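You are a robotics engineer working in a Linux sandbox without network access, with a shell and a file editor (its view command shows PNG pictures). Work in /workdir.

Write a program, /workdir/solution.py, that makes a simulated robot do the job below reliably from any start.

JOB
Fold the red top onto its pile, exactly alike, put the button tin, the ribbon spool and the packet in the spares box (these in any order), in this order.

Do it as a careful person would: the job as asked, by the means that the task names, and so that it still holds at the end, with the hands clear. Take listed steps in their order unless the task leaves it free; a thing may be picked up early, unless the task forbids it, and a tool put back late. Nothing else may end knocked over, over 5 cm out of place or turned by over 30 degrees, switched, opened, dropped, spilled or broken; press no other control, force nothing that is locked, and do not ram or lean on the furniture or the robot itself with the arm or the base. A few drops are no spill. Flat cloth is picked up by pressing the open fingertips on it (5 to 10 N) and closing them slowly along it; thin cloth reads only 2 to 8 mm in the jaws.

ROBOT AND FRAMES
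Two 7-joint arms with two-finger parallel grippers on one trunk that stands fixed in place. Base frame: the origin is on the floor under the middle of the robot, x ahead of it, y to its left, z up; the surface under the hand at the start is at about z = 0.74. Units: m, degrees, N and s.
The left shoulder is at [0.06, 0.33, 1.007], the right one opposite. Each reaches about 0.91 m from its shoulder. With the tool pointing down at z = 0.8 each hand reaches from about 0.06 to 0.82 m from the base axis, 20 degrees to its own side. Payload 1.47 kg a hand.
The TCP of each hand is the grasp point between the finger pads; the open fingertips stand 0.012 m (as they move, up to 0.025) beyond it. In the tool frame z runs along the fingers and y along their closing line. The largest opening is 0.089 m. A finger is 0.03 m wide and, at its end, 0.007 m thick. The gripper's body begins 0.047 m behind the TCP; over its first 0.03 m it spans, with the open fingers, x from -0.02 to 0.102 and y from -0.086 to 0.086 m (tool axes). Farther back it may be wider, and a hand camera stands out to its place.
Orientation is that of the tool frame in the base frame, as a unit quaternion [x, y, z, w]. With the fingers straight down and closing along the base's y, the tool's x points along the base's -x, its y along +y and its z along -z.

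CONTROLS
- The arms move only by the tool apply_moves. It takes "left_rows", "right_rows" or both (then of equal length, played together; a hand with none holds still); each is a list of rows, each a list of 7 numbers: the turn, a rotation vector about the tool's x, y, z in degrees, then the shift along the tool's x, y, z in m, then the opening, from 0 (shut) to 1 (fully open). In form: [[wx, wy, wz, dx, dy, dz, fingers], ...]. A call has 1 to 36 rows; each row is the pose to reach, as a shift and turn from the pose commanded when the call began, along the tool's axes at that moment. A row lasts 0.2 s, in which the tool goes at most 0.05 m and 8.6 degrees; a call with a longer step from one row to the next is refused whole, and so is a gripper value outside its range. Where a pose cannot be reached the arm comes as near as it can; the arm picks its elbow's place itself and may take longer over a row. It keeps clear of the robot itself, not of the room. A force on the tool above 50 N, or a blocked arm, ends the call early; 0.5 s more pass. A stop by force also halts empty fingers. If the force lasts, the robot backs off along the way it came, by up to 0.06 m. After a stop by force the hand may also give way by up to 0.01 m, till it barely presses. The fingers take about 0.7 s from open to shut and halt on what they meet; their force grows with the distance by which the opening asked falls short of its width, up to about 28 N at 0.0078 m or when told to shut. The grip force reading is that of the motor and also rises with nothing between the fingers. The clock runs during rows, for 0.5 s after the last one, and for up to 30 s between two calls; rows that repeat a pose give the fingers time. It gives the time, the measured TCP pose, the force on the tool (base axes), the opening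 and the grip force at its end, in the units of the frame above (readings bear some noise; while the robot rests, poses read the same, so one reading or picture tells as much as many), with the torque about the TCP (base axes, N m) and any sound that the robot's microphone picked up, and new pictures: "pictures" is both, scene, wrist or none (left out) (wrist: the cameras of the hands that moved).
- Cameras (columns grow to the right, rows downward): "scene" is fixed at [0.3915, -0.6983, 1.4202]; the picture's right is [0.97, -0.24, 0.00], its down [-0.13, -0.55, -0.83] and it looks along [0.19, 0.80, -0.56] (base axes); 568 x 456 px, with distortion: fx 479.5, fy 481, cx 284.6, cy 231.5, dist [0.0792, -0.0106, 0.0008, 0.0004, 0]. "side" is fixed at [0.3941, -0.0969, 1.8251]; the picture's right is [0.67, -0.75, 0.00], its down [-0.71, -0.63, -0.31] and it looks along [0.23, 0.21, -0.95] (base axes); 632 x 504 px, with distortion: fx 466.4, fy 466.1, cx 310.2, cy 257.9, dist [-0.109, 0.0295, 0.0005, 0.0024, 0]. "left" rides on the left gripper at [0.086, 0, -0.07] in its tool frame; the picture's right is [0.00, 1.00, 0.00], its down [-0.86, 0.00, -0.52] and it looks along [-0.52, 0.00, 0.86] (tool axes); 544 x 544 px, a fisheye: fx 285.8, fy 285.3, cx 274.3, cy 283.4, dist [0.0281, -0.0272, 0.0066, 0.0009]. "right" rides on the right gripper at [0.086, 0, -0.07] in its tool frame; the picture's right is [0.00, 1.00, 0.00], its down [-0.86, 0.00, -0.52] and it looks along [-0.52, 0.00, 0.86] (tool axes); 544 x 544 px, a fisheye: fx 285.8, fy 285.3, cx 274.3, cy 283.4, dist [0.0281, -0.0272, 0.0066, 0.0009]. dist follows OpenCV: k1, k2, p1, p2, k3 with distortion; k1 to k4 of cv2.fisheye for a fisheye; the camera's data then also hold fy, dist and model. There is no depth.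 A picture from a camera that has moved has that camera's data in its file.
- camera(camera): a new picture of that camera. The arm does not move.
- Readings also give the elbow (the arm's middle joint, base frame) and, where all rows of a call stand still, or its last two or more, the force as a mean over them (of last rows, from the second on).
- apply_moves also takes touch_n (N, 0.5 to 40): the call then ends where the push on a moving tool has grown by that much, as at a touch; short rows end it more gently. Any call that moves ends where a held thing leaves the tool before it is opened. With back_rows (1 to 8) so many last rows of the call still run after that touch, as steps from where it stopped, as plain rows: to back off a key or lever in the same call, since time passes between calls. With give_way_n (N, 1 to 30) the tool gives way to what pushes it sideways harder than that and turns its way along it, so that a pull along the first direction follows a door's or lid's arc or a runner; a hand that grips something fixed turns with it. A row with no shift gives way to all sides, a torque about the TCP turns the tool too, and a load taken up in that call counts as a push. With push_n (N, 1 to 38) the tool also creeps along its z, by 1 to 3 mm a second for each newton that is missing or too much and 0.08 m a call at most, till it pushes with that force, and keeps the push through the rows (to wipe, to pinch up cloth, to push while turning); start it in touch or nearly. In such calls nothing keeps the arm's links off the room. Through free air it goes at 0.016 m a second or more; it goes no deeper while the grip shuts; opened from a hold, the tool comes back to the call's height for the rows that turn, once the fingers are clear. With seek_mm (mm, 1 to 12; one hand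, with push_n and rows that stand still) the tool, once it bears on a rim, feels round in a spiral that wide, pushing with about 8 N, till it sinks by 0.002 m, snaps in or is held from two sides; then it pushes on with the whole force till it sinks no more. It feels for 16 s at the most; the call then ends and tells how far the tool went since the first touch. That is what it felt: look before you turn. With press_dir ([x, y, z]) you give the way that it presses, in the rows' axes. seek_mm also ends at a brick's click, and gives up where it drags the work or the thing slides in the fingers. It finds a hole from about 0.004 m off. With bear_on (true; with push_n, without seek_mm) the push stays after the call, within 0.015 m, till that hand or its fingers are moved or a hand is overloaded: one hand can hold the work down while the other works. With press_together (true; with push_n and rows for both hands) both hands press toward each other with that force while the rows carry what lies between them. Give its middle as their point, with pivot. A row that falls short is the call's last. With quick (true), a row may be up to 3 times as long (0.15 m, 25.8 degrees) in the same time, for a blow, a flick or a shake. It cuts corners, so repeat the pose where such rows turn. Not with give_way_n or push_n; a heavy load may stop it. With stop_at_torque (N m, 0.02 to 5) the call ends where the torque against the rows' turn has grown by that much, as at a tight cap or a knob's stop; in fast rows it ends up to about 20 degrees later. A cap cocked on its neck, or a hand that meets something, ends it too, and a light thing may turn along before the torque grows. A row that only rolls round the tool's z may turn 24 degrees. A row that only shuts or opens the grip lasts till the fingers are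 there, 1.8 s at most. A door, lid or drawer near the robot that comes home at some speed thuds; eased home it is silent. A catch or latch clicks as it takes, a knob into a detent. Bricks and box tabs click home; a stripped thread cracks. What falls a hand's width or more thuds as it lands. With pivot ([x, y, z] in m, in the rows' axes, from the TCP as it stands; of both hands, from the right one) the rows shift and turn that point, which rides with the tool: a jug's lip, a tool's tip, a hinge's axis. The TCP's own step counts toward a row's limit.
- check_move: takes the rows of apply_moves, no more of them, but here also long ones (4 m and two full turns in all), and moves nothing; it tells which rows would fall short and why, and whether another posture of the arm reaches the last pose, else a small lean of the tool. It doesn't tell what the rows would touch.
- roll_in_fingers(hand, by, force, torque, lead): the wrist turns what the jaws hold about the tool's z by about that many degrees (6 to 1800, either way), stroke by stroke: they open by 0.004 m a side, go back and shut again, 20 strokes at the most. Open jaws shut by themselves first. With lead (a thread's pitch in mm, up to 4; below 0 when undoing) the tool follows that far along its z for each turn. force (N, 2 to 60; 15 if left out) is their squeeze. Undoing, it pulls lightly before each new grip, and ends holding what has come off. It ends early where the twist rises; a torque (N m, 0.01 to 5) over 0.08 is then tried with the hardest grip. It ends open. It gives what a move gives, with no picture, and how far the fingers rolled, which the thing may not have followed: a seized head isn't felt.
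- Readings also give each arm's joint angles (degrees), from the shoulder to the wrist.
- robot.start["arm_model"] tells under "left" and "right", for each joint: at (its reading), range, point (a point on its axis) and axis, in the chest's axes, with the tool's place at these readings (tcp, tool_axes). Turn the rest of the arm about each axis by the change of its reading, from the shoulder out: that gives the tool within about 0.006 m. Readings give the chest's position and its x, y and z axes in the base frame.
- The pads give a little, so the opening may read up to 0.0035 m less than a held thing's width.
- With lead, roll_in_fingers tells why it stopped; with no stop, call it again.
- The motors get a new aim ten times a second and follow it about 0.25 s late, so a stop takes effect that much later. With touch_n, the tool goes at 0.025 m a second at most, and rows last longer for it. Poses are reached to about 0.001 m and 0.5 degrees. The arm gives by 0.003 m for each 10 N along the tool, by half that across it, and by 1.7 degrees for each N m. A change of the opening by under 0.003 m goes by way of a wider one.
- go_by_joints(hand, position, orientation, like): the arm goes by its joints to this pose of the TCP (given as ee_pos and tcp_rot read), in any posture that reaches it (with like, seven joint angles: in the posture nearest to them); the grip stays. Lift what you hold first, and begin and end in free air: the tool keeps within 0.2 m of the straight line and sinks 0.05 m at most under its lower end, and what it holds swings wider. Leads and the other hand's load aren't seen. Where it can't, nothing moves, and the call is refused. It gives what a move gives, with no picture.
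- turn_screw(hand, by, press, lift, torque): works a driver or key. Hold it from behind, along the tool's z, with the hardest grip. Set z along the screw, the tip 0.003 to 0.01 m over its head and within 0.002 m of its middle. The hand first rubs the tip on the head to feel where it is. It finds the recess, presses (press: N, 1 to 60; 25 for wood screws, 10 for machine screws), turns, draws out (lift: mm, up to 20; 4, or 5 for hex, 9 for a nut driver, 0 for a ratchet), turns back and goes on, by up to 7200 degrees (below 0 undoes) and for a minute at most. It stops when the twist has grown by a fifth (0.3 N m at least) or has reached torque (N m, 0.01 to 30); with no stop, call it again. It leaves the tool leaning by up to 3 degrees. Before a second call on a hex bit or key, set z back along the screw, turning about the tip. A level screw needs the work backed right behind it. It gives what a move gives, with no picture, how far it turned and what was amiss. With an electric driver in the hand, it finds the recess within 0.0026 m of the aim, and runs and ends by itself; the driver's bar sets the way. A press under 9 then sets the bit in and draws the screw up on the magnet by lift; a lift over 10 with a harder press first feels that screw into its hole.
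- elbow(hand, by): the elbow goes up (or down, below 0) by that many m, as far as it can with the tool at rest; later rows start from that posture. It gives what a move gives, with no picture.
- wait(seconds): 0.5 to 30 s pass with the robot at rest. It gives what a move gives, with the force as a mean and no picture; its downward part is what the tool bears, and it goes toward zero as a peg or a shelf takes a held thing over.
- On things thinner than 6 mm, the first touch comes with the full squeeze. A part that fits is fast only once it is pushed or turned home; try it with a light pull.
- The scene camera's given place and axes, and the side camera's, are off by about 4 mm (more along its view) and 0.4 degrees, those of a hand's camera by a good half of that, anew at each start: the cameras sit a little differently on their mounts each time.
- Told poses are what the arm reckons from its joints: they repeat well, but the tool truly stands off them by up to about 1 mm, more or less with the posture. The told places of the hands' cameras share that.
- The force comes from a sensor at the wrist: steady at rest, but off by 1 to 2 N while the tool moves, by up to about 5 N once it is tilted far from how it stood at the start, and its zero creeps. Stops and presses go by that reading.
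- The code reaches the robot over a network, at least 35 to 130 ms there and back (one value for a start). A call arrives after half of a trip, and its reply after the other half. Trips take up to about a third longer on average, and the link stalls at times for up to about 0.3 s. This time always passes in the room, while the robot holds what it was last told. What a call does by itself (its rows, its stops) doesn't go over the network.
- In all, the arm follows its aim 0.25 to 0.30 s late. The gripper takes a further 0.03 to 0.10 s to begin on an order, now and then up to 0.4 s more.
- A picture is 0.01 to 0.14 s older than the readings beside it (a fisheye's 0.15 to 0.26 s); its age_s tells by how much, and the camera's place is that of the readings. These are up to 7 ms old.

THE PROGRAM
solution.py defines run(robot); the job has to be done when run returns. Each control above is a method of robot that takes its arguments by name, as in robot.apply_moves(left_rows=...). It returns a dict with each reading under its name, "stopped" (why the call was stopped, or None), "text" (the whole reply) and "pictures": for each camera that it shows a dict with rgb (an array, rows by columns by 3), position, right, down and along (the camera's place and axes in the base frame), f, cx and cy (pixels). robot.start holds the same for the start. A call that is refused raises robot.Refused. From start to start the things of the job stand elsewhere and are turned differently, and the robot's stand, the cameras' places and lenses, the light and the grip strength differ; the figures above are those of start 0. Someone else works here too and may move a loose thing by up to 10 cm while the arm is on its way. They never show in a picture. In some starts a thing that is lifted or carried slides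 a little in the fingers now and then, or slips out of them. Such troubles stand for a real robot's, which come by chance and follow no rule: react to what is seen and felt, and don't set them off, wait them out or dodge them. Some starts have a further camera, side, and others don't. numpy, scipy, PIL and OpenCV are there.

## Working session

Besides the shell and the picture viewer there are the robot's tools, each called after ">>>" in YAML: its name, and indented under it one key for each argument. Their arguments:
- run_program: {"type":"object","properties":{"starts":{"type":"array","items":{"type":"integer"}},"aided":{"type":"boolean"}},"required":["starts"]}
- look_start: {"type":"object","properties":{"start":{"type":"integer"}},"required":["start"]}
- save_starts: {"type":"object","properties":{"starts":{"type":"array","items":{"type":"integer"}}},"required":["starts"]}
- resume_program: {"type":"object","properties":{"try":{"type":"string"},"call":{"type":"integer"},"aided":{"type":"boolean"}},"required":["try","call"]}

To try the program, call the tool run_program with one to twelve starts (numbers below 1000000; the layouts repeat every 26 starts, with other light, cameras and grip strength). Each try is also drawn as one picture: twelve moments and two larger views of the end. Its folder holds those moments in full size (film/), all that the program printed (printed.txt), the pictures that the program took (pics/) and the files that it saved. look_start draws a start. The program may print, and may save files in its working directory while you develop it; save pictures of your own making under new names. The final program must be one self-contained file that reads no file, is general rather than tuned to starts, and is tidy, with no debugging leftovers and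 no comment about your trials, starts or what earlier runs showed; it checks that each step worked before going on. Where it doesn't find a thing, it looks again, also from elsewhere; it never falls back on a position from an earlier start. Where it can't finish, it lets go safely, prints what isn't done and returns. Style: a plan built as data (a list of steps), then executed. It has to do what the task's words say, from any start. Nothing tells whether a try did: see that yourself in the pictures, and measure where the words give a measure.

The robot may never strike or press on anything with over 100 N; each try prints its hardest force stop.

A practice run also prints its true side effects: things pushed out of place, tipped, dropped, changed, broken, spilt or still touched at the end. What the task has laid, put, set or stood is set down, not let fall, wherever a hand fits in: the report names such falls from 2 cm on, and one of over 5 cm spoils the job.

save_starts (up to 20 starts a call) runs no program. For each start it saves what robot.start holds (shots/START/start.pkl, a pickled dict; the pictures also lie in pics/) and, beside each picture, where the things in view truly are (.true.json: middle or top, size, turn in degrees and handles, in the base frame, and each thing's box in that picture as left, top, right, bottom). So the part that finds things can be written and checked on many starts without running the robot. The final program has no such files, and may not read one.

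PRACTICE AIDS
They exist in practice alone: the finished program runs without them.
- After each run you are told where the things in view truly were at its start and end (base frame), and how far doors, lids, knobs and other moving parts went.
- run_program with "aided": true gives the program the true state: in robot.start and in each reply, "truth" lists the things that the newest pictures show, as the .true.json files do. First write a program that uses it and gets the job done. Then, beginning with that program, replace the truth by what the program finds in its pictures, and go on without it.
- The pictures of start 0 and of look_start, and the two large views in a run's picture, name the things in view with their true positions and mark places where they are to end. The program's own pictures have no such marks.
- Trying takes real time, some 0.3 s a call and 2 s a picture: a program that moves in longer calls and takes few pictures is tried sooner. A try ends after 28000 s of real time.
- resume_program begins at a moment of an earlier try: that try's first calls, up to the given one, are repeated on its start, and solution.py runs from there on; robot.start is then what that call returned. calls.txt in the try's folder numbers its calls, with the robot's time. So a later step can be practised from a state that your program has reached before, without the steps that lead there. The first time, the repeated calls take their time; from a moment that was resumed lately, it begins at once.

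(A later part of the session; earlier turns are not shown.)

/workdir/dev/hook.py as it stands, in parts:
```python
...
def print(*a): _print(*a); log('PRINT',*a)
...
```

View /workdir/runs/049_start268/film.png

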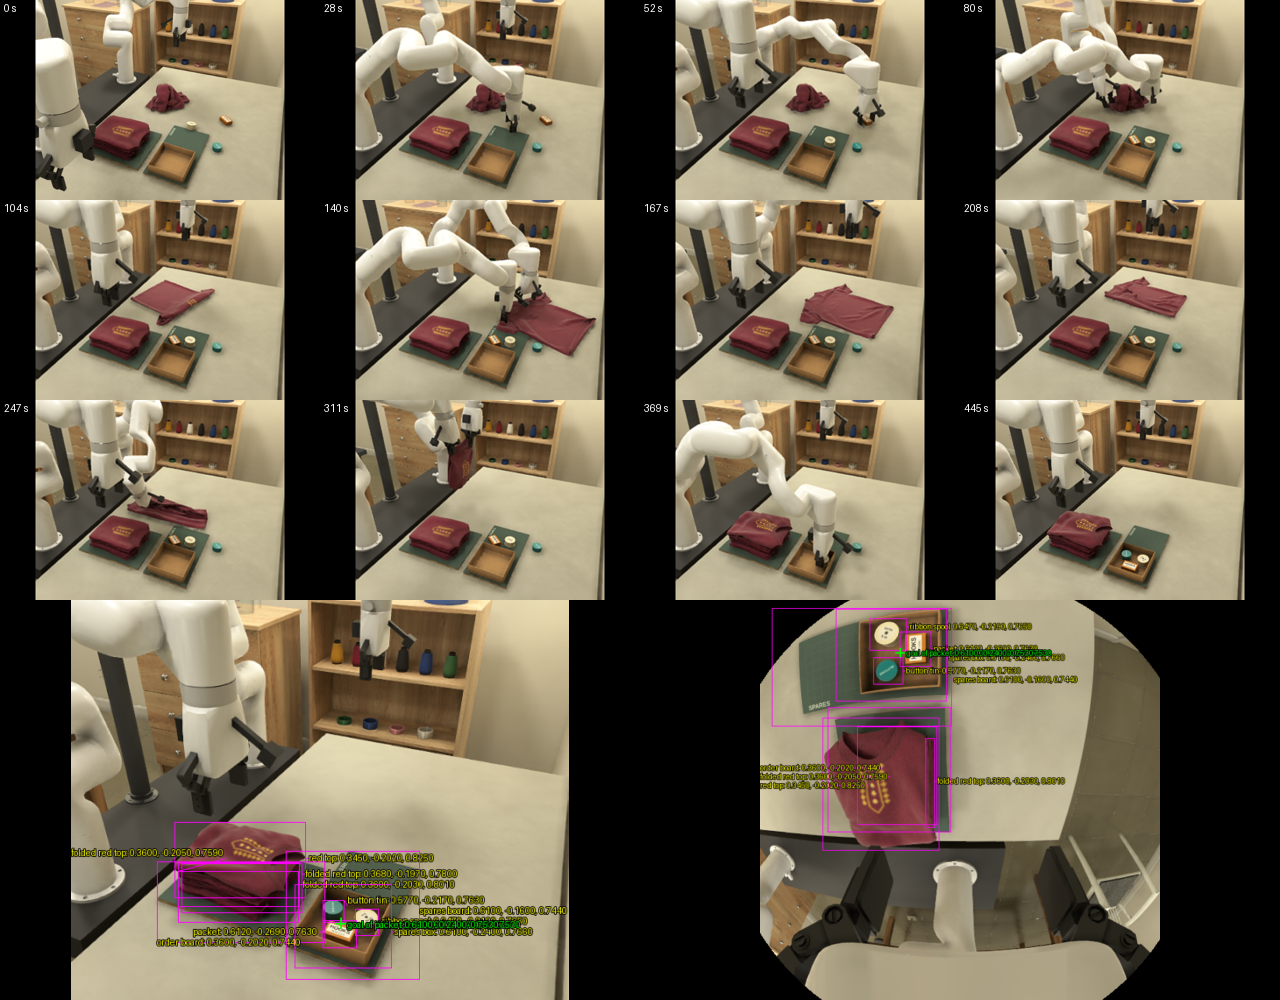

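View /workdir/runs/049_start297/film.png

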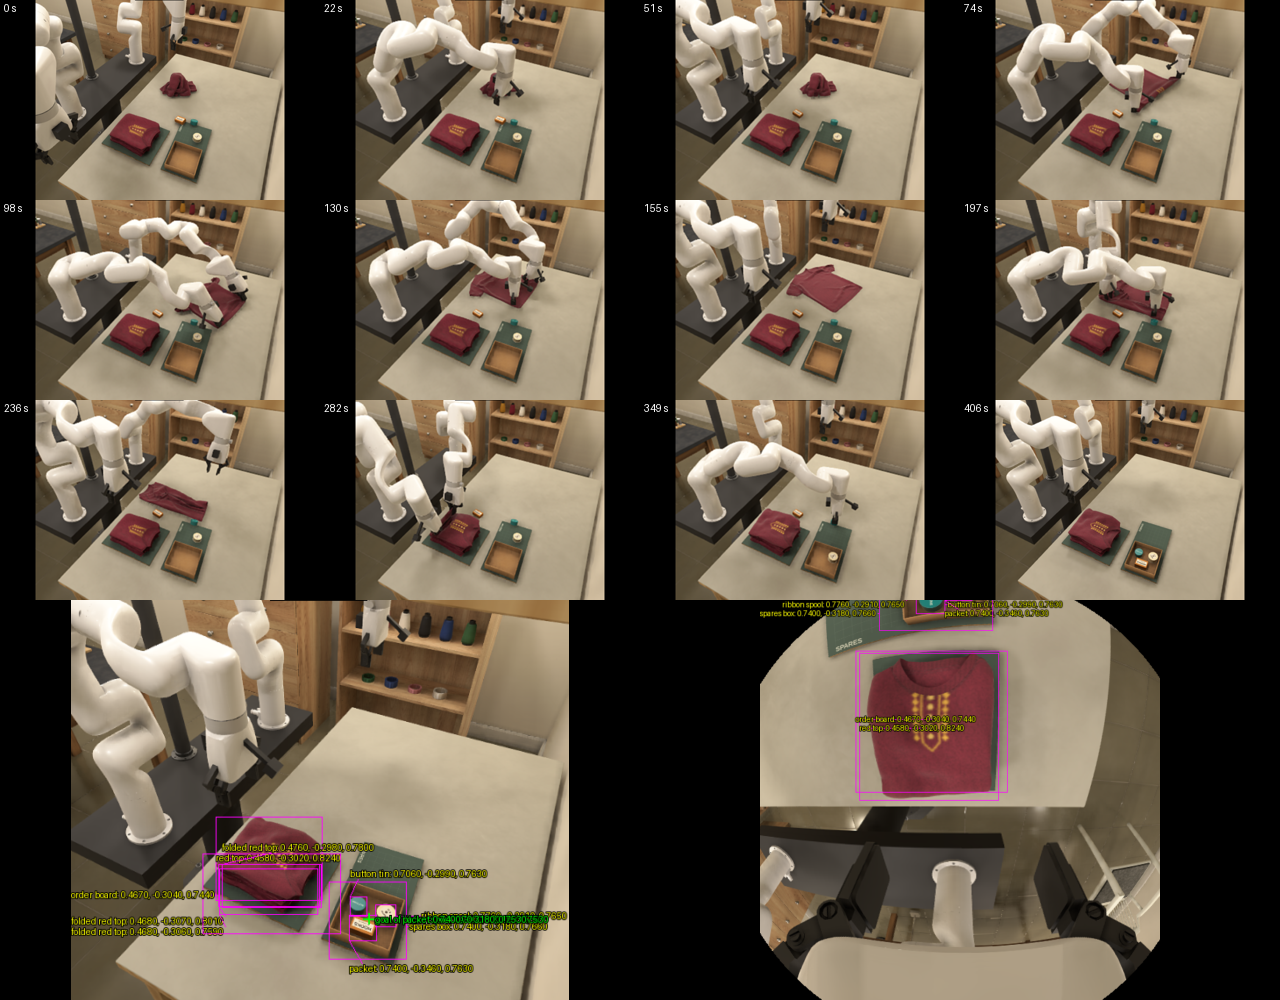

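```bash
cd /workdir; for d in runs/049_*; do cmp solution.py $d/solution.py || echo diff $d; done
```

```text
(no output)
```

```bash
cd /workdir; ls runs/049_start268/film; cat > dev/endcrop.py <<'E'
import glob,cv2,numpy as np
from scipy import ndimage
tiles=[]
for d in sorted(glob.glob('/workdir/runs/049_*')):
    fs=sorted(glob.glob(d+'/film/*'))
    fs=[f for f in fs if f.endswith(('png','jpg'))]
    f=fs[-1] if len(fs)<=12 else fs[11]
    im=cv2.imread(f)
    b,g,r=[im[...,i].astype(float) for i in range(3)]
    m=(r>1.8*g)&(b>0.75*g)&(r>30)
    m[:150]=0
    l,n=ndimage.label(ndimage.binary_opening(m,iterations=2))
    k=1+np.argmax(ndimage.sum(m,l,range(1,n+1)))
    y,x=ndimage.center_of_mass(l==k)
    c=cv2.getRectSubPix(im,(180,140),(x,y))
    c=cv2.resize(c,(450,350),interpolation=cv2.INTER_CUBIC)
    c=(255*(c/255.)**0.7).astype(np.uint8)
    cv2.putText(c,d[-3:],(5,20),0,0.7,(0,255,255),2)
    tiles.append(c)
cv2.imwrite('/workdir/dev/b_end.png',np.vstack([np.hstack(tiles[i:i+4]) for i in range(0,12,4)]))
E
python dev/endcrop.py
```

```text
00_0s.png
01_28s.png
02_52s.png
03_80s.png
04_104s.png
05_140s.png
06_167s.png
07_208s.png
08_247s.png
09_311s.png
10_369s.png
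11_445s.pngTraceback (most recent call last):
  File "/workdir/dev/endcrop.py", line 13, in <module>
    k=1+np.argmax(ndimage.sum(m,l,range(1,n+1)))
        ~~~~~~~~~^^^^^^^^^^^^^^^^^^^^^^^^^^^^^^^
    return _wrapfunc(a, 'argmax', axis=axis, out=out, **kwds)
    return bound(*args, **kwds)
ValueError: attempt to get argmax of an empty sequence
```

```bash
cd /workdir; python -c "
import cv2;print(cv2.imread('runs/049_start268/film/11_445s.png').shape)"; sed -i 's/m=(r>1.8\*g)&(b>0.75\*g)&(r>30)/m=(r>1.45*g)\&(b>0.8*g)\&(r>30)/; s/m\[:150\]=0/m[:im.shape[0]\/\/3]=0/' dev/endcrop.py; python dev/endcrop.py
```

```text
(400, 640, 3)
```

View /workdir/dev/b_end.png

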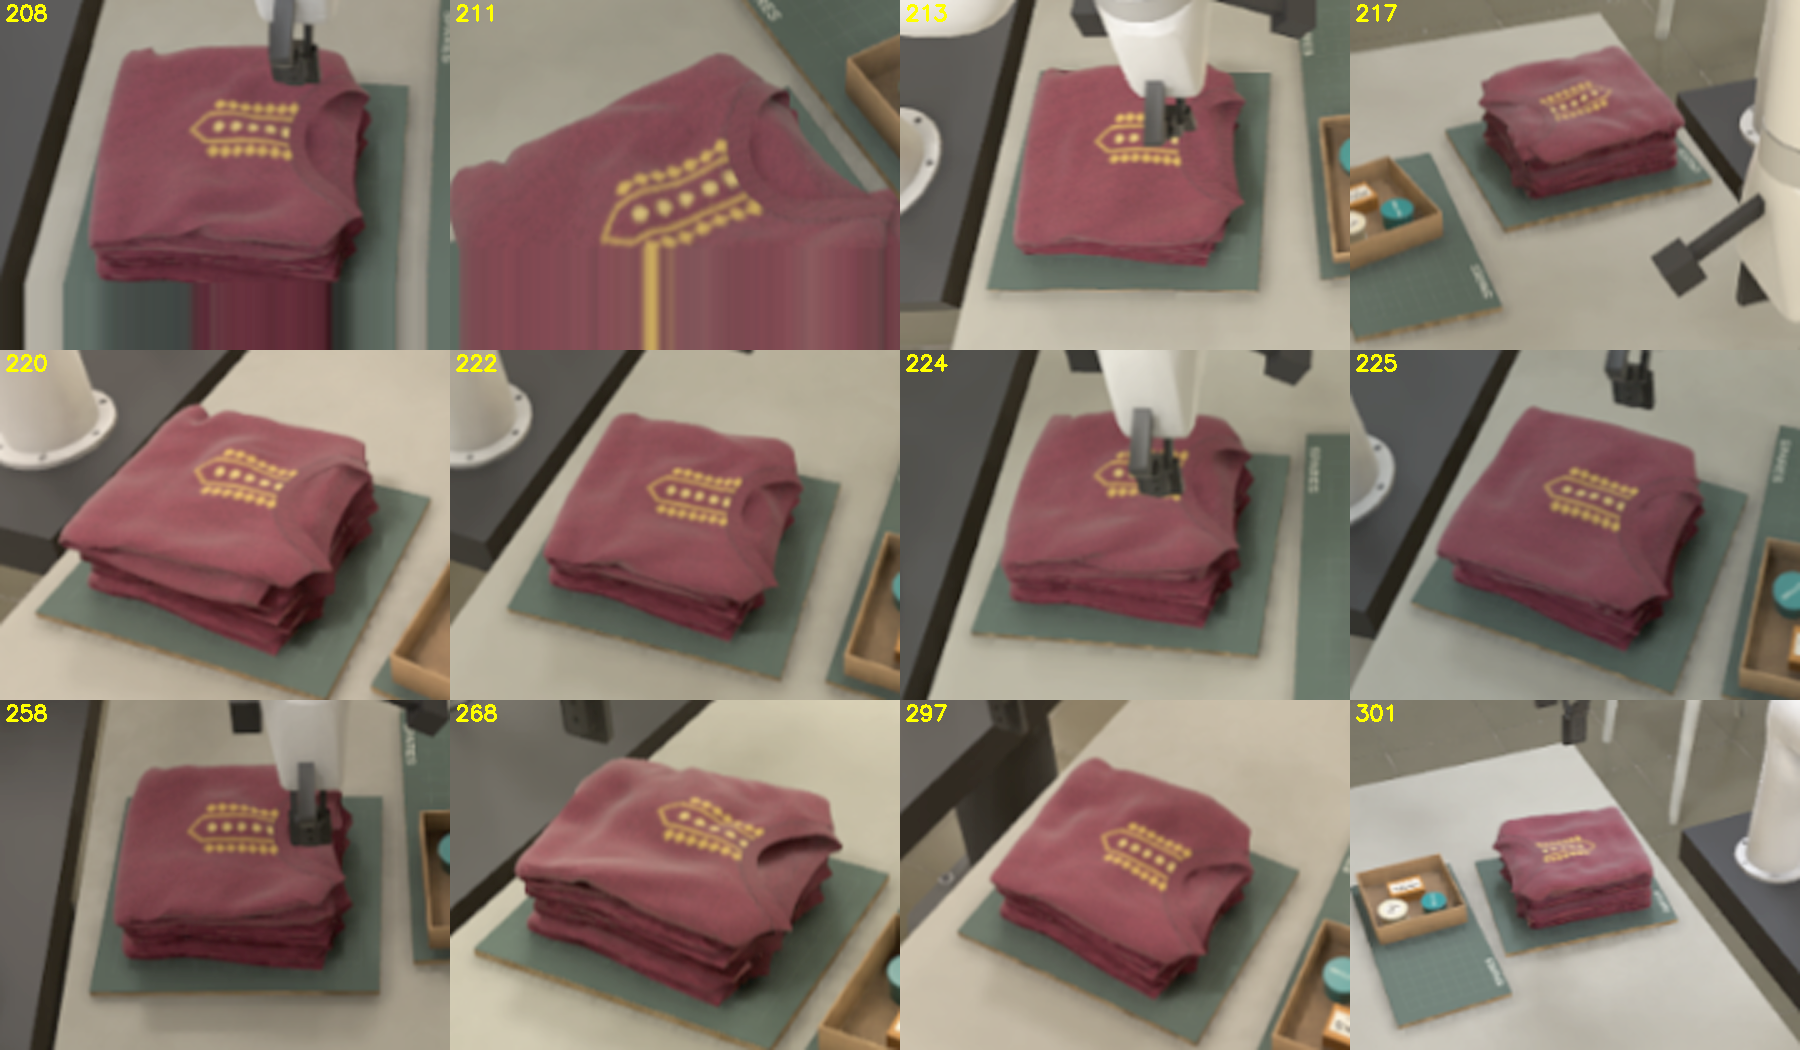

